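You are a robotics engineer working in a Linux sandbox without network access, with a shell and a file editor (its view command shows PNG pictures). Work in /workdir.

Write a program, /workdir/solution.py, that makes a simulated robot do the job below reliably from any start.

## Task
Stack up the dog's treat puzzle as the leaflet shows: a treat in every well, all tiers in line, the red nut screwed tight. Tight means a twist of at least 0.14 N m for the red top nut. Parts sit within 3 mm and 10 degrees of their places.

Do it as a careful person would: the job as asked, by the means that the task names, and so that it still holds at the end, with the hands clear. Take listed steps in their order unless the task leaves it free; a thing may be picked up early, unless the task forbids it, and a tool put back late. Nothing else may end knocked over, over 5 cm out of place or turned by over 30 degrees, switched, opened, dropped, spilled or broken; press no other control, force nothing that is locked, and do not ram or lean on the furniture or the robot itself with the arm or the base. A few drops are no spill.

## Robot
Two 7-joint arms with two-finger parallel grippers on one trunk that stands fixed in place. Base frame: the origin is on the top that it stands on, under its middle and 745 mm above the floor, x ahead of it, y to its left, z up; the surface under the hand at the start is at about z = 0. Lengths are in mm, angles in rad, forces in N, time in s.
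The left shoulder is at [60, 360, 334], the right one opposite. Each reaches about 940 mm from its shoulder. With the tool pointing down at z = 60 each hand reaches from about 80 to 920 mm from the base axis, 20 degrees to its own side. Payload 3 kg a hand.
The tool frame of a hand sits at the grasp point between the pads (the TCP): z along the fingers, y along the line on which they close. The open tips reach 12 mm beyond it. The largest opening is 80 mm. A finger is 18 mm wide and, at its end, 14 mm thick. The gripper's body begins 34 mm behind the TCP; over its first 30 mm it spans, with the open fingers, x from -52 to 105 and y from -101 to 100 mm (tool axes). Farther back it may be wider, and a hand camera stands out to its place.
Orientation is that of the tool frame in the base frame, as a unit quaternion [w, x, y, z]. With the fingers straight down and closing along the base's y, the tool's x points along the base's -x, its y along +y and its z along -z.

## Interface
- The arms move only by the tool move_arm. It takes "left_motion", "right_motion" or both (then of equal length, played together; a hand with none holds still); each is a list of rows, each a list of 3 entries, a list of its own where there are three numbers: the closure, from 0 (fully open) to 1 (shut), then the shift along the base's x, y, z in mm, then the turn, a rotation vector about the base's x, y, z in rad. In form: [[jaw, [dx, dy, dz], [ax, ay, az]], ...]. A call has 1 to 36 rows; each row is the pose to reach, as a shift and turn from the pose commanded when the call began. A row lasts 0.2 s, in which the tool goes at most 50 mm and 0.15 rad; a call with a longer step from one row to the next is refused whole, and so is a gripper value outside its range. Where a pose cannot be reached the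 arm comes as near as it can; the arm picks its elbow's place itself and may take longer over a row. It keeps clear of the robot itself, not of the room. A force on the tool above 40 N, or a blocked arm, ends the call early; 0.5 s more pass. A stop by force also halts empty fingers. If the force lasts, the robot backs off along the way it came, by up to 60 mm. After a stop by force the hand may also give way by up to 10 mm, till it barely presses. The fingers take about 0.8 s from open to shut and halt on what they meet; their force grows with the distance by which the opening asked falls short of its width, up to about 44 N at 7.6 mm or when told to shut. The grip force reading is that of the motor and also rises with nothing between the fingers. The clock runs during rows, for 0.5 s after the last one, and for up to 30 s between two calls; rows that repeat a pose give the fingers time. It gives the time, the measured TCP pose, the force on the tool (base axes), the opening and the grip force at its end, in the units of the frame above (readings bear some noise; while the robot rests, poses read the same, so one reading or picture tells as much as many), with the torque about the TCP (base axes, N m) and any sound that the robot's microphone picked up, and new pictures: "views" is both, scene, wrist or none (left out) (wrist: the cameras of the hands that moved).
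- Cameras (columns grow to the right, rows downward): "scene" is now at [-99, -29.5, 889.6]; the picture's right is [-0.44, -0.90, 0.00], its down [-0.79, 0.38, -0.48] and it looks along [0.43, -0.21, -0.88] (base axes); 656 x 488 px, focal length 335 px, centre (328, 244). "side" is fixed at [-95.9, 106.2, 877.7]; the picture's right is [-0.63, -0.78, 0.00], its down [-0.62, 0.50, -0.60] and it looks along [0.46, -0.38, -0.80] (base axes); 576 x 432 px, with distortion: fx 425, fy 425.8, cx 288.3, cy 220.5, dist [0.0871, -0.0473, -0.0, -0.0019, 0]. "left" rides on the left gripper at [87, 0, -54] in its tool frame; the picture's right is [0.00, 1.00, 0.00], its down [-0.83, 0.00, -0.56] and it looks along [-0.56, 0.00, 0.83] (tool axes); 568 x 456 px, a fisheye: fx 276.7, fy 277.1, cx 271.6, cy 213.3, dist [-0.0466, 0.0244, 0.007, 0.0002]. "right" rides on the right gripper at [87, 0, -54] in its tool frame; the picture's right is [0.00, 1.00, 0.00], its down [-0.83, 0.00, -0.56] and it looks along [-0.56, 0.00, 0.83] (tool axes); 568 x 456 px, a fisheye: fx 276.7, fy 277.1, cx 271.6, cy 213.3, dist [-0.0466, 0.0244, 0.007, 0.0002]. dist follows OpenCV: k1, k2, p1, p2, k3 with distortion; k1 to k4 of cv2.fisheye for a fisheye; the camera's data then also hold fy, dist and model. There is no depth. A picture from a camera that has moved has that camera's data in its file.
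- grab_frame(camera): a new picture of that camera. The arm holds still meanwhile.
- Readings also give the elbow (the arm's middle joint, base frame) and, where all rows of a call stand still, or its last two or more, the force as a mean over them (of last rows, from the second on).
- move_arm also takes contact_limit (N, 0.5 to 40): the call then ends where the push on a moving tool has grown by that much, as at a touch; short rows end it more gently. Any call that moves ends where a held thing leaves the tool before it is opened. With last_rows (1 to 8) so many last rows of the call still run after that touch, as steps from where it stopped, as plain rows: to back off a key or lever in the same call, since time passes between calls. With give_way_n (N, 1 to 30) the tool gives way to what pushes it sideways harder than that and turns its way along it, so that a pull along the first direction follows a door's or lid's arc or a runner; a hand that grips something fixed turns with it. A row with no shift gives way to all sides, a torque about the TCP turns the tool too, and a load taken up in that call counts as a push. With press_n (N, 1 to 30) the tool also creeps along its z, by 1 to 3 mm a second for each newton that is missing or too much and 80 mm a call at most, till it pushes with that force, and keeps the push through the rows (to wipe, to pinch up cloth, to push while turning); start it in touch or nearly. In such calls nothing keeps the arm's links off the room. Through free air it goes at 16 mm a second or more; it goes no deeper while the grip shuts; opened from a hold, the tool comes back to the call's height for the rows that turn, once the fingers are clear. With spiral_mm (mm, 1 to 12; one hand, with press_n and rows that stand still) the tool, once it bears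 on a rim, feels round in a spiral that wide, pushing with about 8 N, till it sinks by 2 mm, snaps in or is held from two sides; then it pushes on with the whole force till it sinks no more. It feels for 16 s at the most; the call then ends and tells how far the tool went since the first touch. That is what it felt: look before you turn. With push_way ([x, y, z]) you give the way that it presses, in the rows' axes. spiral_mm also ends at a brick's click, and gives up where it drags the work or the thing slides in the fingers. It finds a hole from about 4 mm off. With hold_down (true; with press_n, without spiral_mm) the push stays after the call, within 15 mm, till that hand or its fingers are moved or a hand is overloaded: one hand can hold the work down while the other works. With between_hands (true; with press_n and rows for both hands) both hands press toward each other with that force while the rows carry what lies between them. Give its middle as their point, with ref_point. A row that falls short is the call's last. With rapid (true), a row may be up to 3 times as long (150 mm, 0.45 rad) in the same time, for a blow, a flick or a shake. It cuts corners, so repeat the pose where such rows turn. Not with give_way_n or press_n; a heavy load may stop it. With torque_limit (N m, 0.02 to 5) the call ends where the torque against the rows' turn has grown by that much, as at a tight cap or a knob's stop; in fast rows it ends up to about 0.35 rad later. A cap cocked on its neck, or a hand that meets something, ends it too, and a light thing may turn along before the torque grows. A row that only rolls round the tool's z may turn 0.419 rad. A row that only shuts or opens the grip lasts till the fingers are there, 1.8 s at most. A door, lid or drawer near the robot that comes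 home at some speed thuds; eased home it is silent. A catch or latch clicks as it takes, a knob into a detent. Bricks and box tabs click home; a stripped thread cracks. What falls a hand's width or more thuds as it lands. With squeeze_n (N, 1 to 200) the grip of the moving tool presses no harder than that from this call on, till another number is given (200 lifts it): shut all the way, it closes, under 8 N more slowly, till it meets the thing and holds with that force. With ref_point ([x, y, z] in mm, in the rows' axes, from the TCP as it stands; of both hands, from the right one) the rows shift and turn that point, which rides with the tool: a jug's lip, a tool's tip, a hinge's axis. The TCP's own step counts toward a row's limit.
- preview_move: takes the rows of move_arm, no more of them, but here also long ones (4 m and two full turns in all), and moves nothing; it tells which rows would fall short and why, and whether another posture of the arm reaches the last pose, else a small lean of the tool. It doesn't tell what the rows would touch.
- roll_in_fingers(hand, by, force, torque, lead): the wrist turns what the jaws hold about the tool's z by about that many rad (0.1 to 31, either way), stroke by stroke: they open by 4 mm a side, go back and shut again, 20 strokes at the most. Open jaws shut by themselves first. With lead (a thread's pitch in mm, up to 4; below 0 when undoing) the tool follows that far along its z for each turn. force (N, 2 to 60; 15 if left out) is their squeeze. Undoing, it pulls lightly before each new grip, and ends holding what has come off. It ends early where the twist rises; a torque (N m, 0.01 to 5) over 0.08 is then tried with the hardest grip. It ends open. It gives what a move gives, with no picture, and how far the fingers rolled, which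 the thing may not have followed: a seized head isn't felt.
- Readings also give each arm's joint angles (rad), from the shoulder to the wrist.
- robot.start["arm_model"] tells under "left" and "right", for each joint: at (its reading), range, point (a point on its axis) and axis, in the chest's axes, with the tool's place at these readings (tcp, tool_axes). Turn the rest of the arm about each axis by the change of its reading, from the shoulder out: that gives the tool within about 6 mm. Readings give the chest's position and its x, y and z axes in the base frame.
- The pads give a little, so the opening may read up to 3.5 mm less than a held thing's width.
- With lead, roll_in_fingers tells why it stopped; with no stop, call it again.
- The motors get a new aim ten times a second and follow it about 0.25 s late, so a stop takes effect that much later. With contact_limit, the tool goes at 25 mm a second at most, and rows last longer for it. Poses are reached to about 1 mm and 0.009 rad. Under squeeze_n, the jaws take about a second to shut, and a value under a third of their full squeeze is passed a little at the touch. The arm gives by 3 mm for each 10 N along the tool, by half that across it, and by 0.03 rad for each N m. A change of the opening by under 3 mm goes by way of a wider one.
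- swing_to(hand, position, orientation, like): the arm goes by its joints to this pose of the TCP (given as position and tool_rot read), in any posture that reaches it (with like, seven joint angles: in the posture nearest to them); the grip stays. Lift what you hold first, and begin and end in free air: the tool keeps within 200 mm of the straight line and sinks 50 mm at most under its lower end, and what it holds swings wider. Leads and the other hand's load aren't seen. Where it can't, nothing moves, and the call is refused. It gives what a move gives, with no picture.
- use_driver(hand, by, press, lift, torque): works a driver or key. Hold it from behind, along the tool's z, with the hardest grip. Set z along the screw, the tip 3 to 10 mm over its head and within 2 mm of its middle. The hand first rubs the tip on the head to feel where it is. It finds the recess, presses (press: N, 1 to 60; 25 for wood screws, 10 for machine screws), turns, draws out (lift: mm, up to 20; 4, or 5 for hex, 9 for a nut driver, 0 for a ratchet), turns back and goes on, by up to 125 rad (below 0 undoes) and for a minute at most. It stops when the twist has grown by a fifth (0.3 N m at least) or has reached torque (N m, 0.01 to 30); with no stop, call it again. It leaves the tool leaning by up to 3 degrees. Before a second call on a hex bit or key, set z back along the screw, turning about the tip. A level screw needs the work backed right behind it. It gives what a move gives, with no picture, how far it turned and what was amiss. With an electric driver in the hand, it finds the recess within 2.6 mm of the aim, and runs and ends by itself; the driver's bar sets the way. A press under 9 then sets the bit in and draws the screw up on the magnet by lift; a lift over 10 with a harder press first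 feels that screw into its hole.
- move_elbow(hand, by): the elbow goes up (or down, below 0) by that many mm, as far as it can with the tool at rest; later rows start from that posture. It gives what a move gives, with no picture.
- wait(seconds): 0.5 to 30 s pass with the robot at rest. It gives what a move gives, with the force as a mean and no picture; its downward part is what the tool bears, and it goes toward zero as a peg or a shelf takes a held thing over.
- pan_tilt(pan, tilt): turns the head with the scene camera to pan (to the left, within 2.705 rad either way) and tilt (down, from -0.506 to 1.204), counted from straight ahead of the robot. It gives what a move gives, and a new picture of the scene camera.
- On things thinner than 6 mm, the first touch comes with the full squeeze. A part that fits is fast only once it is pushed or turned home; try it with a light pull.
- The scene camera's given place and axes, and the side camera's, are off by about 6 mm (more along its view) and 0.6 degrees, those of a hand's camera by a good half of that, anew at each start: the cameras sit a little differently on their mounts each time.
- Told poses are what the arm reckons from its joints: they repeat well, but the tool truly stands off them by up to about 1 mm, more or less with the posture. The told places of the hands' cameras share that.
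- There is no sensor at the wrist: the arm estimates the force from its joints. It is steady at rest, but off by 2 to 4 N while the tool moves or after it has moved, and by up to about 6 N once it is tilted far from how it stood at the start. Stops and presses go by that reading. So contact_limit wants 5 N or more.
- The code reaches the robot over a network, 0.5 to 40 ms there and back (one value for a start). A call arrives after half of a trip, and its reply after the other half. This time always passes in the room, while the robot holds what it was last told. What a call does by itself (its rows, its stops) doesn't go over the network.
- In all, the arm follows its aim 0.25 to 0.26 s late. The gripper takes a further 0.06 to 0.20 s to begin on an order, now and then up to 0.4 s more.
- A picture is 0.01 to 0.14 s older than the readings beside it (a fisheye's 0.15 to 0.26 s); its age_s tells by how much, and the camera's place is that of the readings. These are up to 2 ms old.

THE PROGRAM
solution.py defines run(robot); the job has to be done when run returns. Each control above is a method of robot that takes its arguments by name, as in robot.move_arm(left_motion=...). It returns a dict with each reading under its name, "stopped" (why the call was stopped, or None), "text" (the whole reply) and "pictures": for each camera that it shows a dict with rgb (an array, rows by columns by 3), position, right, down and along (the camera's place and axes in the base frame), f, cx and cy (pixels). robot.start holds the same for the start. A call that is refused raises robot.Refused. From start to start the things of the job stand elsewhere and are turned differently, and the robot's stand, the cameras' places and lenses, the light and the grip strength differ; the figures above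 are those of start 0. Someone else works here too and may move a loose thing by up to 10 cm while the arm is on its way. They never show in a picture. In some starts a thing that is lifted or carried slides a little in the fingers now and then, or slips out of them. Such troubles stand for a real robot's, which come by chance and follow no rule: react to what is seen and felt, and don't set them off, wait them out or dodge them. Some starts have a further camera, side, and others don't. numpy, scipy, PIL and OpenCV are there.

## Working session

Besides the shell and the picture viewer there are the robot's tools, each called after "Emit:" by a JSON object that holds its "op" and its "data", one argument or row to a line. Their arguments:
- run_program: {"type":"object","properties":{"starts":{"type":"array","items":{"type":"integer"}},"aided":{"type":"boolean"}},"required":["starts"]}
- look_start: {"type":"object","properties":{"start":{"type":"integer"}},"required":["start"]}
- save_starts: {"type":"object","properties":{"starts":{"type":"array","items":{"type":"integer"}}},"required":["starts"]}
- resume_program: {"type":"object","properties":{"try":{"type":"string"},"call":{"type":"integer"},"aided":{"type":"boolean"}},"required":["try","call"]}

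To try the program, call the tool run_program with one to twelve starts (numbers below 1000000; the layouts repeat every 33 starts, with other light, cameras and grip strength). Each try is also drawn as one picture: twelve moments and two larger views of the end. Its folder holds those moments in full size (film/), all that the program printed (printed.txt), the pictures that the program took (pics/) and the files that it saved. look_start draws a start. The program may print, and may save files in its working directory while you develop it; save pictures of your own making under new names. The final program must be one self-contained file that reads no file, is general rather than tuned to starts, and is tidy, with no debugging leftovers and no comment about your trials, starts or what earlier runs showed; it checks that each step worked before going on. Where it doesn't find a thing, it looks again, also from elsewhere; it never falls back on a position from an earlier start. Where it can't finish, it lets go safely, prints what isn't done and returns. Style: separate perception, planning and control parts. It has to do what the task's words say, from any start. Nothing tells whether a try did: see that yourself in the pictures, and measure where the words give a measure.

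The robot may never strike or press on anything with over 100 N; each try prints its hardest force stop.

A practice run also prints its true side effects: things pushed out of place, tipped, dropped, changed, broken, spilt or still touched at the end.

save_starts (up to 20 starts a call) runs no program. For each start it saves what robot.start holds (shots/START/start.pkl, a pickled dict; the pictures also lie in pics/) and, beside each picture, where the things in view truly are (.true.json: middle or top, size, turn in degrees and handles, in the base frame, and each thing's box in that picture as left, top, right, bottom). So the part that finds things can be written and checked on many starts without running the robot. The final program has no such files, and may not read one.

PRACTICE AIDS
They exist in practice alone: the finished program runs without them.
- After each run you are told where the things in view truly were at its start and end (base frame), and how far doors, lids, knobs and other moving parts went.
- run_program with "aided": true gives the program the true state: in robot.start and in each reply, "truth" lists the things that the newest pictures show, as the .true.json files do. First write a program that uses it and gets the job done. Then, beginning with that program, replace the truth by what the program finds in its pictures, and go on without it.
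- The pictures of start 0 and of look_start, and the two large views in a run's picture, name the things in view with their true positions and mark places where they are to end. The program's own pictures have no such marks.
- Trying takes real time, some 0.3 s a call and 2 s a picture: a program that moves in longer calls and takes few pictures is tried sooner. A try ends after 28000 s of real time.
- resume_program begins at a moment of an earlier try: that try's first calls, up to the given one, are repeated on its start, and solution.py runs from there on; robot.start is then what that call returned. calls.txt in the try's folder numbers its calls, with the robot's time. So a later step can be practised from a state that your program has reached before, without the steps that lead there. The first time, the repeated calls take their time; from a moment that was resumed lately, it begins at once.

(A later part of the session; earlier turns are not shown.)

```bash
cd /workdir; cat src/c_plan.py | tail -c +28800
```

```text
l(*pose[:2, 3], 2 * pose[2, 3] - part.foot)
            found = touches(top, YAWS, pitches, [(0, 0), (60, 37), (60, -37)])
        found = [(cost + 0.3 * (hand != busy), hand, grip) for cost, grip in found for hand in HANDS
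                 if self.grasp(hand, grip, obstacles[hand])]
        for way in self.free_ways(part, obstacles[busy]) if found else ():
            part.pose = shift(*way) @ pose
            pick = self.any_pick(part, busy, limit=2.0 if tilt_of(pose) < 0.5 else 9.0)
            part.pose = pose
            stroke = pick and pick.cost < RELAY_COST + 4 + 6 * tilt_of(pose) and self.stroke(found, way, obstacles)
            if stroke:
                return stroke
        return None

    def free_ways(self, part, obstacles):
        """Level shifts, the short ones first, by which a part neither meets a thing nor has to climb."""
        world, pose = self.world, part.pose
        rims = carry(pose, part.shape.rims())
        low = obstacles.balls[obstacles.balls[:, 2] - obstacles.balls[:, 3] < rims[:, 2].max()]
        farthest_out = max(-20.0, world.off_board(pose[:3, 3]) + 30 * (part.foot < 3))

        def gap(way):
            return (cdist(rims + way, low[:, :3]) - low[:, 3]).min()

        def under_board(way):
            return (world.ground(rims + way, 1.0) > rims[:, 2] + 3).sum()

        for far, angle in product((25, 45, 70, 100), YAWS):
            way = about_z(yaw_of(world.board) + angle)[:, 0] * far
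            climbs = under_board(way) > under_board(0) and not 0.05 < slope_of(pose) < 0.8
            meets = min(gap(way * share) for share in (0.2, 0.4, 0.6, 0.8, 1.0)) < min(5.0, gap(0) - 0.5)
            if not climbs and not meets and world.off_board(pose[:3, 3] + way) <= farthest_out:
                yield way

    def clearing_pick(self, parts, busy):
        """A pick of a neighbour without which one of these parts could be gripped."""
        world = self.world
        pairs = [(gap_between(part, other), k, part, other)
                 for k, (part, other) in enumerate(product(parts, world.loose())) if other is not part]
        for gap, _, part, other in sorted(pairs)[:4]:
            world.parts.remove(other)
            helps = gap < 70 and self.any_pick(part, busy)
            world.parts.append(other)
            pick = helps and self.any_pick(other, busy)
            if pick:
                return pick
        return None

    def crowding(self, part):
        """The gap to the nearest large thing, so that what lies in its way goes first."""
        large = [(other.shape, other.pose) for other in self.world.loose() if other.shape is not TREAT]
        return min(shape.outside(carry(inverse(pose), part.pose[:3, 3])) for shape, pose in large + [(PLATE, self.world.base)])

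    def free_spots(self, shape, obstacles):
        """Level poses on the board where a part would lie free, the best first."""
        world, spots = self.world, []
        for x, y in product(np.arange(-280, 281, 20), np.arange(-130, 131, 20)):
            middle = carry(world.board, (x, y, 0))
            near = obstacles.balls[np.linalg.norm(obstacles.balls[:, :2] - middle[:2], axis=1) < 260]
            near = near[near[:, 2] - near[:, 3] < 150]
            for yaw in YAWS[:12:2] if shape.half else (0.0,):
                spot = level(*middle, yaw)
                gap = (shape.outside(carry(inverse(spot), near[:, :3])) - near[:, 3]).min(initial=60)
                inset = -world.off_board(carry(spot, shape.outline(12)[0])).max()
                if gap > 14 and inset > (3 if shape.half else 25):
                    spots.append((0.06 * max(0, 50 - gap) + apart(spot, world.base) / 400, spot))
        return [spot for _, spot in sorted(spots, key=lambda pair: pair[0])]

    def laying(self, hand, part, in_hand, step=None):
        """The way down to a free spot on the board, from which the step can be done if one is given.
        A slab that is upside down is turned over on the way, if it is held by its end."""
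        shape, obstacles = part.shape, self.obstacles(hand, part)
        boxes, spots = hand_boxes(2 * shape.radius + 12), self.free_spots(shape, obstacles)
        by_its_end = shape.half and in_hand[0, 3] > 0 and abs(carry(inverse(in_hand), PAD * UP)[0]) > END_OFFSET
        choices = [(way_over, spot) for spot in spots[:300] if by_its_end and in_hand[2, 2] > 0.3]
        for way, spot in choices + [(way_down, spot) for spot in spots[:60]]:
            yaws = (yaw_of(spot), yaw_of(spot) + np.pi) if shape.half else YAWS[::2]
            reach = cheapest([(0.0, way(shape, in_hand, spot[:3, 3], yaw)) for yaw in yaws],
                             lambda poses: self.reach(hand, poses, boxes, obstacles, least=5))
            if reach and reach.cost < 4 and (step is None or self.leads_on(part, spot, step, hand)):
                return reach
        return None

    def still_free(self, reach, load):
        """Whether a way down to a spot on the board has stayed free, for the hand and its load."""
        boxes = np.vstack([hand_boxes(2 * load.part.shape.radius + 12), load_boxes(load.part.shape, load.in_hand)])
        return self.obstacles(reach.hand).room(reach.poses[1], boxes) > 2

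    def leads_on(self, part, lying, step, hand):
        pose = part.pose
        part.pose = raised(lying, part.shape.height / 2)
        pick = self.direct_pick(part, step, hand, limit=1.5)
        part.pose = pose
        return pick is not None and pick.cost < 4

    # ---- getting there ----

    def route(self, hand, start, goal, boxes, idle=None, refused=()):
        """(whether to swing or go straight, posture) for each leg of a free way, or None.
        The hand goes straight out of a narrow place and straight into one, and swings in between."""
        arm = self.arms[hand]
        close, wide = (self.obstacles(hand, idle=idle, swinging=swinging) for swinging in (False, True))
        ends = [arm.chain(start)[0], arm.chain(goal)[0]]
        needed = [min(20.0, room - 1, 0.7 * room) for room in (close.room(tool, boxes) for tool in ends)]

        @cache
        def exit_of(end, rise, aside):
            posture = (start, goal)[end]
            if rise or any(aside):
                posture = self.straight(arm, posture, np.array([*aside, rise]), boxes, close, needed[end])
            return posture if posture is not None and self.is_free(arm, posture, boxes, wide, 14) else None

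        asides = [(0, 0)] + [(round(far * np.cos(a)), round(far * np.sin(a)))
                             for far in (70, 150) for a in np.arange(8) * np.pi / 4]
        heights = min(tool[2, 3] for tool in ends) + np.array([0, 40, 80, 130, 190, 260, 340])
        choices = sorted(product(heights, asides, asides), key=lambda c: c[0] + 1.2 * (np.hypot(*c[1]) + np.hypot(*c[2])))
        dice, tried = np.random.default_rng(0), set()
        for height, out, back in choices:
            rises = [round(height - tool[2, 3]) * (height - tool[2, 3] > 15) for tool in ends]
            first, last = exit_of(0, rises[0], out), exit_of(1, rises[1], back)
            if first is None or last is None or (id(first), id(last)) in tried:
                continue
            tried.add((id(first), id(last)))
            detours = [[]]
            if len(tried) > 12 or height > heights[3]:
                middle = (first + last) / 2 - (0, 0.3, 0, 0, 0, 0, 0)
                vias = [(middle + PARKED[hand]) / 2, *dice.normal(middle, 0.35, (4, 7))]
                detours += [[via] for via in vias if arm.slack(via) > 0.1 and self.is_free(arm, via, boxes, wide, 30)]
            for detour in detours:
                stops = [first, *detour, last]
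                swings = list(zip(stops, stops[1:]))
                if any(np.abs(np.subtract(swing, other)).max() < 0.15 for swing in swings for other in refused):
                    continue
                if all(self.swing_is_free(arm, *swing, boxes, wide) for swing in swings):
                    return ([(False, first)] * (first is not start) + [(True, posture) for posture in stops[1:]]
                            + [(False, goal)] * (last is not goal))
            if len(tried) > 300:
                break
        return None

    @staticmethod
    def is_free(arm, posture, boxes, obstacles, needed):
        tool, links = arm.chain(posture)
        return (obstacles.height(tool, boxes) >= needed and obstacles.room(tool, boxes) >= needed
                and obstacles.room_for_links(links) >= 0)

    def straight(self, arm, posture, way, boxes, obstacles, needed):
        """The posture at the end of a straight move, or None if that is not free."""
        tool = arm.chain(posture)[0]
        count = int(np.linalg.norm(way) / 25) + 1
        for k in range(1, count + 1):
            posture = arm.nearest(shift(*way * k / count) @ tool, posture)
            if posture is None or not self.is_free(arm, posture, boxes, obstacles, needed):
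                return None
        return posture

    def swing_is_free(self, arm, start, goal, boxes, obstacles):
        ends = np.array([arm.chain(q)[0][:3, 3] for q in (start, goal)])
        line = np.linspace(*ends, 20)
        count = int(np.clip(np.abs(goal - start).max() / 0.07 + np.linalg.norm(ends[1] - ends[0]) / 30, 4, 60))
        postures = np.linspace(start, goal, count + 2)[1:-1]
        for posture in (*postures[::4], *np.delete(postures, np.s_[::4], 0)):
            place = arm.chain(posture)[0][:3, 3]
            strays = place[2] < ends[:, 2].min() - 40 or np.linalg.norm(line - place, axis=1).min() > 185
            if strays or not self.is_free(arm, posture, boxes, obstacles, 14):
                return False
        return True
```

```bash
cd /workdir; cat src/d_control.py | head -c 29500
```

```text
# ======================================================================================
# Control
# ======================================================================================

class Setback(Exception):
    """A step went wrong in a way that another try may mend."""


class DeadEnd(Exception):
    """The job cannot be taken any further."""


class Hands:
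    """The robot's controls and readings, in terms of poses."""
    ROW_TIME = 0.2

    def __init__(self, robot):
        self.robot, self.readings = robot, dict(robot.start)
        self.cameras = {name: Camera() for name in ("scene", *HANDS)}
        self.jaws = dict.fromkeys(HANDS, 0.0)

    def call(self, control, **arguments):
        reply = getattr(self.robot, control)(**arguments)
        self.readings.update(reply)
        return reply

    def tool(self, hand):
        w, x, y, z = self.readings[f"{hand}_tool_rot"]
        return frame(Rotation.from_quat((x, y, z, w)).as_matrix(), self.readings[f"{hand}_position"])

    def posture(self, hand):
        return np.array(self.readings[f"{hand}_joint angles"])

    def opening(self, hand):
        return self.readings[f"{hand}_opening"]

    def play(self, hand, steps, **options):
        """Plays rows of (shift, turn). Returns whether they ran to their end."""
        rows = [[self.jaws[hand], list(map(float, way)), list(map(float, turning))] for way, turning in steps]
        return not self.call("move_arm", **{f"{hand}_motion": rows}, **options)["stopped"]

    def move(self, hand, goal, speed=120.0, **options):
        """Goes straight to a pose. Returns whether it got there."""
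        start = self.tool(hand)
        way, turning = (goal - start)[:3, 3], turn_between(start, goal)
        count = int(min(max(np.linalg.norm(way) / (speed * self.ROW_TIME), np.linalg.norm(turning) / 0.12), 35)) + 1
        self.play(hand, [(way * k / count, turning * k / count) for k in range(1, count + 1)], **options)
        return np.linalg.norm((goal - self.tool(hand))[:3, 3]) < 3.5

    def stand(self, hand, rows=1, **options):
        return self.play(hand, [(np.zeros(3), np.zeros(3))] * rows, **options)

    def open(self, hand, opening):
        self.jaws[hand] = float(max(0.0, 1 - opening / FULL_OPENING))
        self.stand(hand)

    def shut(self, hand, squeeze):
        self.jaws[hand] = 1.0
        self.stand(hand, 2, squeeze_n=squeeze)

    def swing(self, hand, tool, posture):
        x, y, z, w = Rotation.from_matrix(tool[:3, :3]).as_quat().tolist()
        reply = self.call("swing_to", hand=hand, position=tool[:3, 3].tolist(), orientation=[w, x, y, z],
                          like=posture.tolist())
        return not reply["stopped"]

    def picture(self, hand):
        self.call("wait", seconds=0.5)
        picture = self.call("grab_frame", camera=hand)["pictures"][hand]
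        return View(picture, self.cameras[hand], self.tool(hand), self.opening(hand))

    def head_pictures(self):
        """The head camera's first picture, then others from a sweep of the head."""
        yield View(self.robot.start["pictures"]["scene"], self.cameras["scene"])
        for pan, tilt in ((-0.5, 1.0), (0.0, 1.0), (-1.0, 1.0), (0.5, 1.0), (1.0, 1.0)):
            yield View(self.call("pan_tilt", pan=pan, tilt=tilt)["pictures"]["scene"], self.cameras["scene"])


class Job:
    """Works through the leaflet, and checks each step before the next."""
    TRIES, MENDS = 30, 4
    TOUCH, SLACK_GRIP = 9.0, 8.0  # N
    TIGHT = 0.22  # N m
    CENTRED, IN_LINE, DOWN = 2.2, np.radians(5), 4.5
    OVERVIEWS = {"right": ((230, -20), (110, -170), (40, 0)), "left": ((-40, -120), (-10, 20), (-230, -20))}

    def __init__(self, robot):
        self.hands, self.setbacks = Hands(robot), (Setback, robot.Refused)
        self.world = self.planner = None
        self.busy = "left"
        self.steps, self.flaws = leaflet_steps(), []
        self.placed = None  # the load that was let go at its seat and is yet to be checked
        self.doubted = None  # the part that does not lie as was thought, and is yet to be looked for
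        self.mends, self.tight = 0, False

    def work(self):
        self.survey()
        while self.steps:
            self.placed, self.mends = None, 0
            self.planner.banned.clear()
            self.persist(self.advance, self.steps[0])
            self.steps.pop(0)

    def persist(self, action, *arguments):
        """Repeats an action till it tells that it is done."""
        for _ in range(self.TRIES):
            try:
                if action(*arguments):
                    return
            except self.setbacks as setback:
                print(f"Trying again: {setback}")
        raise DeadEnd("no try succeeded")

    def advance(self, step):
        """Makes one move toward a step. Returns whether the step is done."""
        load = self.world.load
        if self.placed:
            return self.check_treat(step) if step.kind == "treat" else self.check_on_post(step)
        if load is None:
            self.fetch(step)
        elif load.part.kind == step.kind and load.square:
            self.seat(step)
        else:
            self.lay_down(step)
        return False

    def finish(self):
        """Lays down what is still held, takes the hands away, and tells what is left to do."""
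        try:
            if self.planner:
                self.persist(self.clear_away)
        except DeadEnd:
            print("The hands could not be taken away.")
            if self.world.load:
                self.set_down_here()
        undone = self.flaws + [f"the {TITLES[step.kind]} is not in its place" for step in self.steps]
        print("Not done: " + "; ".join(undone) if undone else "The puzzle is stacked and its nut is tight.")

    def clear_away(self):
        if self.world.load:
            self.lay_down()
            return False
        for hand in (self.busy, other_hand(self.busy)):
            self.park(hand)
        return True

    # ---- getting about ----

    def park(self, hand):
        if np.abs(self.hands.posture(hand) - PARKED[hand]).max() > 0.25:
            self.swing(hand, PARKED[hand])

    def travel(self, hand, posture):
        self.park(other_hand(hand))
        self.busy = hand
        self.swing(hand, posture)

    def swing(self, hand, goal):
        hands, arm = self.hands, self.planner.arms[hand]
        load = self.world.load if self.world.load and self.world.load.hand == hand else None
        boxes = hand_boxes(hands.opening(hand))
        if load:
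            boxes = np.vstack([boxes, load_boxes(load.part.shape, load.in_hand)])
        refused = []
        for _ in range(4):
            route = self.planner.route(hand, hands.posture(hand), goal, boxes, hands.posture(other_hand(hand)), refused)
            if route is None:
                break
            try:
                for swinging, posture in route:
                    tool = arm.chain(posture)[0]
                    arrived = hands.swing(hand, tool, posture) if swinging else hands.move(hand, tool, speed=180)
                    if load:
                        self.check_hold()
                    if not arrived:
                        break
                else:
                    return
                break
            except hands.robot.Refused:
                refused.append((hands.posture(hand), posture))
        self.planner.banned.append((hand, arm.chain(goal)[0]))
        raise Setback(f"the {hand} arm finds no way to its goal")

    # ---- looking ----

    def look_at(self, hand, point, distance, sides, pitches=STEEP_VIEWS):
        """A picture of a point from another side than those used so far; a list of one view or none."""
        for _ in range(3):
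            reach = self.planner.viewpoint(hand, point, distance, sides, pitches)
            if reach is None:
                break
            try:
                self.travel(hand, reach.posture)
            except Setback:
                continue
            sides.append(yaw_of(reach.poses[0]) + np.pi)
            return [self.hands.picture(hand)]
        return []

    def look_with_either(self, *how):
        return self.look_at(self.busy, *how) or self.look_at(other_hand(self.busy), *how)

    def survey(self):
        for head_view in self.hands.head_pictures():
            world = find_stage(head_view)
            if world is None:
                continue
            self.world, self.planner = world, Planner(self.hands.robot.start, world)
            views = []
            for hand, spots in self.OVERVIEWS.items():
                sides = []
                for x, y in spots:
                    views += self.look_at(hand, carry(world.board, (x, y, 0)), 310, sides)
                sides = []
                for _ in range(2):
                    views += self.look_at(hand, world.base[:3, 3] + UP * BOSS_TOP, 215, sides, SLANT_VIEWS)
            if settle_stage(world, views):
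                find_parts(world, views)
                return
        raise DeadEnd("the board with the puzzle's base was not found")

    def search(self, kind, near):
        """Looks over the table, outward from a pose. Returns whether one more part of a kind turned up."""
        world, lacking = self.world, self.world.lacking(kind)
        spots = [world.board @ shift(x, y) for x in (-300, -100, 100, 300) for y in (-170, 60)]
        spots = [at_height(near, BOARD.height)] + sorted(spots, key=lambda spot: apart(spot, near))
        sides, views = deque(maxlen=2), deque(maxlen=4)
        for spot in spots * 2:
            for view in self.look_with_either(spot[:3, 3], 260, sides):
                views.append(view)
                follow_parts(world, view)
                find_parts(world, views)
            if world.lacking(kind) < lacking:
                self.study(world.loose(kind)[-1])
            if world.lacking(kind) < lacking:
                return True
        return False

    def study(self, part):
        """Finds a part anew in pictures from three sides, which tell how it lies if it has tumbled."""
        sides, views = [], part.views[:1]
        for pitches in (STEEP_VIEWS, SLANT_VIEWS, SLANT_VIEWS):
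            views += self.look_with_either(part.pose[:3, 3], 200, sides, pitches)
        self.world.parts.remove(part)
        find_parts(self.world, views)

    def sights(self, seat):
        """Ever more pictures of a place on the stack: from where the hand is, then from other sides."""
        views, sides = [], [yaw_of(self.hands.tool(self.busy)) + np.pi]
        for _ in range(3):
            new = self.look_at(self.busy, seat[:3, 3], 170, sides, (0, 17)) if views else [self.hands.picture(self.busy)]
            views += [view.without(self.world.post()) for view in new]
            yield views

    def look_with_load(self):
        """Refits the load from a new picture, which is returned with the load masked out."""
        load = self.world.load
        view = self.hands.picture(load.hand)
        self.check_hold()
        follow_load(load, view)
        return view.without([(load.part.shape, view.tool @ load.in_hand)])

    # ---- picking ----

    def fetch(self, step):
        """Takes up a part for a step, or does what has to be done before that."""
        world, planner, doubted, self.doubted = self.world, self.planner, self.doubted, None
        if doubted in world.parts:
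            self.study(doubted)
        if doubted and world.lacking(doubted.kind):
            self.search(doubted.kind, doubted.pose)
        if not world.loose(step.kind) and not self.search(step.kind, world.base):
            raise DeadEnd(f"no {TITLES[step.kind]} is to be seen")
        parts = world.loose(step.kind)
        pick = planner.pick(step, self.busy)
        if pick is None:
            for part in parts:
                stroke = planner.drag(part, self.busy)
                if stroke:
                    self.drag(part, stroke)
                    return
            pick = planner.clearing_pick(parts, self.busy)
        if pick is None:
            self.strike_off(parts[0])
            planner.banned.clear()
            self.mends += 1
            raise (DeadEnd if self.mends > self.MENDS else Setback)(f"the {TITLES[step.kind]} cannot be gripped")
        self.take(pick)

    def strike_off(self, part):
        """Forgets where a part is, so that it will be looked for."""
        if part in self.world.parts:
            self.world.parts.remove(part)
        self.placed, self.doubted = None, part

    def take(self, pick):
        """Grips a part and lifts it, unless a close look calls for another plan."""
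        hands, world, part, grip, hand = self.hands, self.world, pick.part, pick.grip, pick.reach.hand
        self.travel(hand, pick.reach.posture)
        hands.open(hand, grip.opening)
        views, lacking = [], world.lacking(part.kind)
        for distance, options in ((24.0, {}), (0.0, {"contact_limit": self.TOUCH})):
            before, top, view = part.pose, pick.reach.poses[0], hands.picture(hand)
            follow_parts(world, view, part)
            views += sights_of(world, part, [view])
            pinpoint(part, views)
            if part not in world.parts or not self.planner.adjust(pick, before):
                hands.move(hand, top)
                if world.lacking(part.kind) > lacking or part in world.parts and tilt_of(part.pose) > 0.05:
                    self.planner.banned.append((hand, grip.tool))
                    self.doubted = part
                return
            if not hands.move(hand, grip.off(distance), **options):
                hands.move(hand, top)
                self.planner.banned.append((hand, grip.tool))
                raise Setback(f"the hand could not get down to the {TITLES[part.kind]}")
        in_hand = grip.in_hand.copy()
        in_hand[[0, 2], 3] = (inverse(hands.tool(hand)) @ part.pose)[[0, 2], 3]
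        self.grip(Load(hand, part, in_hand, pick.to_seat))
        hands.move(hand, pick.reach.poses[0])
        self.check_hold()

    def grip(self, load):
        self.hands.shut(load.hand, HANDLING[load.part.shape].squeeze)
        self.world.parts.remove(load.part)
        self.world.load, self.placed, load.part.seated, load.part.views = load, None, False, []

    def check_hold(self):
        """A load that has slipped out over its seat is looked for there first."""
        hands, load = self.hands, self.world.load
        if abs(hands.opening(load.hand) + 1 - 2 * load.part.shape.radius) < 4:
            return
        load.square = False
        hands.call("wait", seconds=1.5)
        if hands.opening(load.hand) > 9:
            return
        load.part.pose, self.world.load = hands.tool(load.hand) @ load.in_hand, None
        hands.open(load.hand, 30)
        step = self.steps[0]
        if load.part.kind == step.kind and apart(load.part.pose, self.world.seat(step)) < 25:
            self.note_placed(load, step)
        else:
            self.strike_off(load.part)
        raise Setback(f"the {TITLES[load.part.kind]} is not between the fingers")

    def stroke(self, stroke, force, look):
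        """Draws the fingertips along with a light push, once a look has told how to shift the touch.
        Returns whether they felt something under them."""
        hands, hand = self.hands, stroke.reach.hand
        self.travel(hand, stroke.reach.posture)
        hands.open(hand, stroke.opening)
        touch = look(hands.picture(hand)) @ stroke.reach.poses[-1]
        hands.move(hand, raised(touch, 5))
        hands.move(hand, raised(touch, -6), speed=8, contact_limit=5)
        felt = hands.tool(hand)[2, 3] > touch[2, 3] - 4
        if felt:
            push = {"press_n": force, "push_way": [0, 0, -1]}
            hands.stand(hand, 4, **push)
            hands.move(hand, shift(*stroke.way) @ hands.tool(hand), speed=5 + np.linalg.norm(stroke.way) / 3, **push)
        hands.move(hand, raised(hands.tool(hand), HOVER))
        return felt

    def drag(self, part, stroke):
        """Draws a part out of a place where it cannot be gripped."""
        def look(view):
            before = part.pose
            follow_parts(self.world, view, part)
            if part not in self.world.parts or apart(before, part.pose) > 10:
                raise Setback(f"the {TITLES[part.kind]} is not where it was")
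            return shift(*(part.pose - before)[:3, 3])

        self.stroke(stroke, 8 if part.shape.half else 4, look)
        part.pose, part.views = shift(*stroke.way) @ part.pose, []
        follow_parts(self.world, self.hands.picture(stroke.reach.hand), part)

    # ---- laying down ----

    def let_go(self):
        load, self.world.load = self.world.load, None
        self.hands.open(load.hand, 2 * load.part.shape.radius + 10)
        return load

    def lay_down(self, step=None):
        """Puts the load on a free spot of the board, from which a step can be done if one is given."""
        hands, load, hand, part = self.hands, self.world.load, self.world.load.hand, self.world.load.part
        self.look_with_load()
        reach = step and step.kind == part.kind and self.planner.laying(hand, part, load.in_hand, step)
        reach = reach or self.planner.laying(hand, part, load.in_hand)
        if reach is None:
            self.planner.banned.clear()
            raise Setback(f"there is no room to lay down the {TITLES[part.kind]}")
        self.travel(hand, reach.posture)
        follow_parts(self.world, self.look_with_load())
        if not self.planner.still_free(reach, load):
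            return
        touch, *arc = reach.poses[1:]
        hands.move(hand, raised(touch, 12))
        hands.move(hand, touch, contact_limit=6)
        for pose in arc:
            hands.move(hand, pose, speed=40, squeeze_n=self.SLACK_GRIP)
        self.check_hold()
        held = hands.tool(hand) @ self.let_go().in_hand
        part.pose = level(*held[:2, 3], BOARD.height + part.shape.height / 2, yaw_of(held))
        self.world.parts.append(part)
        if tilt_of(held) > 0.5:
            self.doubted = part
        hands.move(hand, raised(reach.poses[-1], 45))

    def set_down_here(self):
        """The last resort: lowers the load onto whatever is under it."""
        hand = self.world.load.hand
        top = self.hands.tool(hand)
        self.hands.move(hand, at_height(top, FINGER_REACH + 2), contact_limit=6)
        self.let_go()
        self.hands.move(hand, top)

    # ---- placing ----

    def way_to_seat(self, load, step, near=None):
        reach = self.planner.placing(load.hand, load.part, step, load.in_hand, near) if load.square else None
        if reach is None:
            load.square = False
            raise Setback(f"the {TITLES[step.kind]} needs another grip")
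        return reach

    def note_placed(self, load, step):
        load.part.pose, load.part.seated, load.square = self.world.seat(step), True, True
        self.world.parts.append(load.part)
        self.placed = load

    def seat(self, step):
        """Brings the load to its place on the stack."""
        hands, world, load, hand = self.hands, self.world, self.world.load, self.world.load.hand
        reach = self.way_to_seat(load, step)
        self.travel(hand, self.planner.lookout(reach, load.part) if load.part.shape.half else reach.posture)
        before, view = world.base, self.look_with_load()
        if not follow_stack(world, [view]):
            self.planner.banned.append((hand, reach.poses[0]))
            raise Setback("the stack is not to be seen")
        if apart(before, world.base) > 15:
            return
        top, tool = self.way_to_seat(load, step, near=reach.poses[0]).poses
        if load.part.shape is TREAT:
            self.fill_well(step, tool, view)
            return
        hands.move(hand, top)
        self.check_hold()
        self.put_on_post(step, top, tool)

    def fill_well(self, step, tool, view):
        hands, world, load, hand = self.hands, self.world, self.world.load, self.world.load.hand
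        hands.move(hand, raised(tool, 16))
        well = fit_well([view.without(world.post()) for view in (view, self.look_with_load())], world.seat(step))
        tool = self.way_to_seat(load, step, near=tool).poses[-1]
        tool = shift(*(well - tool @ load.in_hand)[:2, 3]) @ tool
        hands.move(hand, raised(tool, 10))
        inside = hands.move(hand, tool, contact_limit=7)
        self.check_hold()
        if inside:
            self.note_placed(self.let_go(), step)
        hands.move(hand, raised(tool, HOVER))
        if not inside:
            load.square = False
            raise Setback("the treat did not go into its well")

    def put_on_post(self, step, top, tool):
        hands, load, hand = self.hands, self.world.load, self.world.load.hand
        try:
            (self.screw_on if load.part.shape is NUT else self.slide_down)(hand, tool)
            self.note_placed(self.let_go(), step)
        finally:
            hands.move(hand, at_height(hands.tool(hand), max(top[2, 3] + 20, tool[2, 3] + 70)))

    def slide_down(self, hand, tool):
        """Slides a tier or the cover down the post, feeling for the hole where it catches."""
        hands = self.hands
        for _ in range(4):
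            hands.move(hand, at_height(hands.tool(hand), tool[2, 3] - 1.5), contact_limit=14)
            self.check_hold()
            if hands.tool(hand)[2, 3] < tool[2, 3] + 2.5:
                return
            hands.stand(hand, 3, press_n=8, spiral_mm=5)
        self.world.load.square = False
        raise Setback(f"the {TITLES[self.world.load.part.kind]} did not slide down the post")

    def screw_on(self, hand, tool):
        """Sets the nut on the stud and turns it till the twist has twice risen to its mark."""
        hands = self.hands
        hands.move(hand, at_height(hands.tool(hand), tool[2, 3]), contact_limit=7)
        hands.stand(hand, 3, press_n=6, spiral_mm=4)
        self.check_hold()
        stops = 0
        for _ in range(12):
            reply = hands.call("roll_in_fingers", hand=hand, by=6.0, force=15, torque=self.TIGHT, lead=NUT_PITCH)
            rose = "torque" in (reply["stopped"] or "")
            stops = stops + 1 if rose and (not stops or reply["fingers rolled"] < 1.5) else int(rose)
            self.tight = stops == 2
            if self.tight or reply["stopped"] and not rose:
                return
            hands.move(hand, at_height(hands.tool(hand), tool[2, 3] + 1))

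    # ---- checking ----

    def may_mend(self, flaw):
        """Whether a flaw is worth another try. If not, it is noted, and the job goes on."""
        self.mends += 1
        if self.mends > self.MENDS:
            self.flaws.append(flaw)
        return self.mends <= self.MENDS

    def check_treat(self, step):
        """Whether the treat lies flat in the middle of its well. If not, makes a move to mend that."""
        world, part = self.world, self.placed.part
        for views in self.sights(part.pose):
            follow_stack(world, views)
            well = fit_well(views, world.seat(step))
            found = fit_treat_in_well(views, well)
            if found is not None and (apart(found, well) < 0.8 * self.CENTRED or len(views) > 1):
                break
        if found is not None and apart(found, well) < self.CENTRED:
            return True
        if found is None:
            body = examine(world, "treat", well, views)
            if body.quality > 0.4 and tilt_of(body.pose) > 1:
                part.pose, part.views, part.seated, self.placed = body.pose, views, False, None
                raise Setback("the treat stands on its side in the well")
        if not self.may_mend("a treat does not lie flat in the middle of its well"):
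            return True
        stroke = self.planner.nudge(well, well if found is None else found, self.busy)
        felt = stroke is None or self.stroke(stroke, 4, lambda view: fit_well([view], well) @ inverse(well))
        if not felt and found is None:
            self.strike_off(part)
            raise Setback("the treat is not in its well")
        return False

    def check_on_post(self, step):
        """Whether a slab or the nut sits as it should. If not, makes a move to mend that."""
        hands, world, load, part, seat = self.hands, self.world, self.placed, self.placed.part, self.world.seat(step)
        for views in self.sights(seat):
            found = fit_on_post(part.kind, views, seat)
            if found is not None:
                top_up = marks_agree(part.shape, found, views) >= 0 or part.shape is NUT and self.tight
                fast = abs(turn_between(seat, found)[2]) < self.IN_LINE if part.shape.half else self.tight
                if top_up and fast and found[2, 3] < seat[2, 3] + self.DOWN:
                    part.pose = at_height(found, seat[2, 3])
                    return True
        if found is None:
            self.strike_off(part)
            raise Setback(f"the {TITLES[part.kind]} is not on the post")
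        if not self.may_mend(f"the {TITLES[part.kind]} does not sit as it should"):
            return True
        reach = self.way_to_seat(load, step)
        top, tool = reach.poses
        amiss = found @ inverse(seat)
        self.travel(load.hand, reach.posture)
        hands.open(load.hand, 2 * part.shape.radius + 20)
        hands.move(load.hand, amiss @ top)
        if not hands.move(load.hand, amiss @ tool, contact_limit=self.TOUCH):
            hands.move(load.hand, amiss @ top)
            raise Setback(f"the hand could not get down to the {TITLES[part.kind]}")
        self.grip(load)
        hands.move(load.hand, at_height(tool, hands.tool(load.hand)[2, 3]))
        if top_up:
            self.put_on_post(step, top, tool)
        else:
            load.in_hand, load.square = turned_over(load.in_hand), False
            hands.move(load.hand, top)
        return False


def run(robot):
    job = Job(robot)
    try:
        job.work()
    except (DeadEnd, *job.setbacks) as trouble:
        print(f"Giving up: {trouble}")
    job.finish()
```

```bash
cd /workdir; cat src/d_control.py | tail -c +29400; cat devlog.py
```

```text
# ---- development only ----
import pickle as _pickle, time as _time, traceback as _tb
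_REPLAY=None; _SEEN=[]; _EXP=None
class _Logged:
    """Logs the calls; the first ones may be played back from an earlier log."""
    def __init__(s,robot,replay=None):
        s._r=robot; s.Refused=robot.Refused; s.replay=replay or []; s.start=replay[0][2] if replay else robot.start
        s.log=[('start',{},s.start)]; s.truth=s.start.get('truth'); s.clock=0
    def __getattr__(s,name):
        def call(**k):
            if len(s.log)<len(s.replay):
                n,k0,o=s.replay[len(s.log)]
                if n!=name: raise SystemExit(f'replay differs at {len(s.log)}: log has {n}, program calls {name}')
                s.log.append((n,k0,o))
                if isinstance(o,tuple): raise s.Refused(o[1])
            else:
                try: o=getattr(s._r,name)(**k)
                except s.Refused as e:
                    s.log.append((name,k,('refused',str(e)))); print(f'   !{len(s.log)-1} refused',name,str(e)[:160]); raise
                s.log+=_slim([(name,k,o)])
                if o.get('stopped') and not any(x in str(o['stopped']) for x in ('as much as was asked','it sank','rose to the')): print(f'   !{len(s.log)-1}',name,str(o['stopped'])[:110])
            if o.get('truth'): s.truth=o['truth']
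            s.clock=o.get('clock',s.clock)
            return o
        return call
_TRACE=[]; _SHORT=[]
def _say(short,*long):
    _TRACE.append(' '.join(map(str,long))); _SHORT.append(short)
    if _LOUD: print(*long)
_LOUD=False
def _trace(r):
    f=lambda v:'['+' '.join(f'{x:.1f}' for x in v)+']'
    def wrap_(name,after):
        g=getattr(Job,name)
        def h(self,*a,**k):
            o=g(self,*a,**k); after(self,o,*a); return o
        setattr(Job,name,h)
    def took(j,o,pick):
        _say(not j.world.load and 'p' or not pick.to_seat and 'r' or '',f'{len(r.log)-1} t{r.clock:.0f} take {pick.part.kind} {j.busy[0]} {f(pick.part.pose[:3,3])} tilt {np.degrees(tilt_of(pick.part.pose)):.0f}','' if j.world.load else 'REPLAN','' if pick.to_seat else 'RELAY')
    def seated(j,o,step):
        e=''
        if r.truth:
            T=[t for t in r.truth if step.kind in t['name'].split()]; B=[t for t in r.truth if t['name']=='puzzle base']
            if T and B:
                s=j.world.seat(step)[:3,3]; t=min(T,key=lambda t:np.linalg.norm(t['centre']-s)); b=B[0]
                d=carry(inverse(level(*b['centre'][:2],10,np.radians(b['yaw']))),t['centre']); d[0]-=step.x*np.sign(d[0]*step.x); d[2]-=step.z
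                e=f"true off {f(d)} tilt {t['tilt']}"+(f" yaw {wrap(t['yaw']-b['yaw'],180):.0f}" if SHAPES[step.kind].half else '')
        _say((f'{np.hypot(*d[:2]):.1f}' if e else step.kind[0])+'.' if o else 'MEND',f'{len(r.log)-1} t{r.clock:.0f}   check {step.kind} {o} {_SEEN.pop() if _SEEN else ""} {e}'); _SEEN.clear()
    wrap_("take",took); wrap_('check_treat',seated); wrap_('check_on_post',seated)
    wrap_('drag',lambda j,o,part,st:print(f'{len(r.log)-1} t{r.clock:.0f} dragged {part.kind} by {f(st.way)} now {f(part.pose[:3,3])}'))
    G=globals(); g1,g2=G['fit_treat_in_well'],G['fit_on_post']
    def h1(views,seat):
        o=g1(views,seat); _SEEN.append(f'{len(views)}v '+('none' if o is None else f((inverse(seat)@o)[:2,3]))); return o
    def h2(kind,views,seat):
        o=g2(kind,views,seat); _SEEN.append(f'{len(views)}v '+('none' if o is None else f([*(inverse(seat)@o)[:3,3],np.degrees(turn_between(seat,o)[2])]))); return o
    G['fit_treat_in_well'],G['fit_on_post']=h1,h2
    wrap_('survey',lambda j,o:_say(f'S{len(j.world.parts)}',f'{len(r.log)-1} t{r.clock:.0f} survey',len(j.world.parts),'parts; mounts',*[f(j.hands.cameras[h].mount.pose[:3,3]) for h in HANDS]))
def _slim(log):
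    return [(n,k,{**o,'text':o.get('text') if n!='wait' else '','pictures':{c:{**p,'rgb':None} for c,p in (o.get('pictures') or {}).items()}} if isinstance(o,dict) else o) for n,k,o in log]
def _load(run):
    import glob,json
    L=_pickle.load(open(f'/workdir/runs/{run}/log.pkl','rb')); F={}
    dirs=[run]+L[0][1].get('before',[])
    for d in dirs:
        for f in sorted(glob.glob(f'/workdir/runs/{d}/pics/*.json')):
            if 'true' in f: continue
            j=json.load(open(f)); F.setdefault((f.split('_')[-1][:-5],tuple(j['position']),tuple(j['along']),j.get('age_s')),f[:-4]+'png')
    for n,k,o in L:
        if isinstance(o,dict):
            for c,p in o['pictures'].items():
                f=F.get((c,tuple(p['position']),tuple(p['along']),p.get('age_s'))) or f'/workdir/runs/{dirs[-1]}/pics/000_{c}.png'
                p['rgb']=cv2.imread(f)[...,::-1].copy(); p['file']=f
    return L
_run=run
def run(robot,replay=None):
    if _REPLAY: replay=_load(_REPLAY[0])[:_REPLAY[1]+1]
    r=_Logged(robot,replay); t=_time.time(); _trace(r)
    if _EXP: _EXP(r)
    if _REPLAY: r.log[0][1]['before']=[_REPLAY[0]]+replay[0][1].get('before',[])
    try: _run(r)
    finally:
        if type(robot).__name__!='Off': _pickle.dump(_slim(r.log),open('log.pkl','wb'))
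        if type(robot).__name__!='Off': open('trace.txt','w').write('\n'.join(_TRACE)+'\n')
        print(*filter(None,_SHORT))
        import resource; print('MB',resource.getrusage(0).ru_maxrss//1024,'real',round(_time.time()-t),'s; cpu',round(_time.process_time()),'calls',len(r.log))
```

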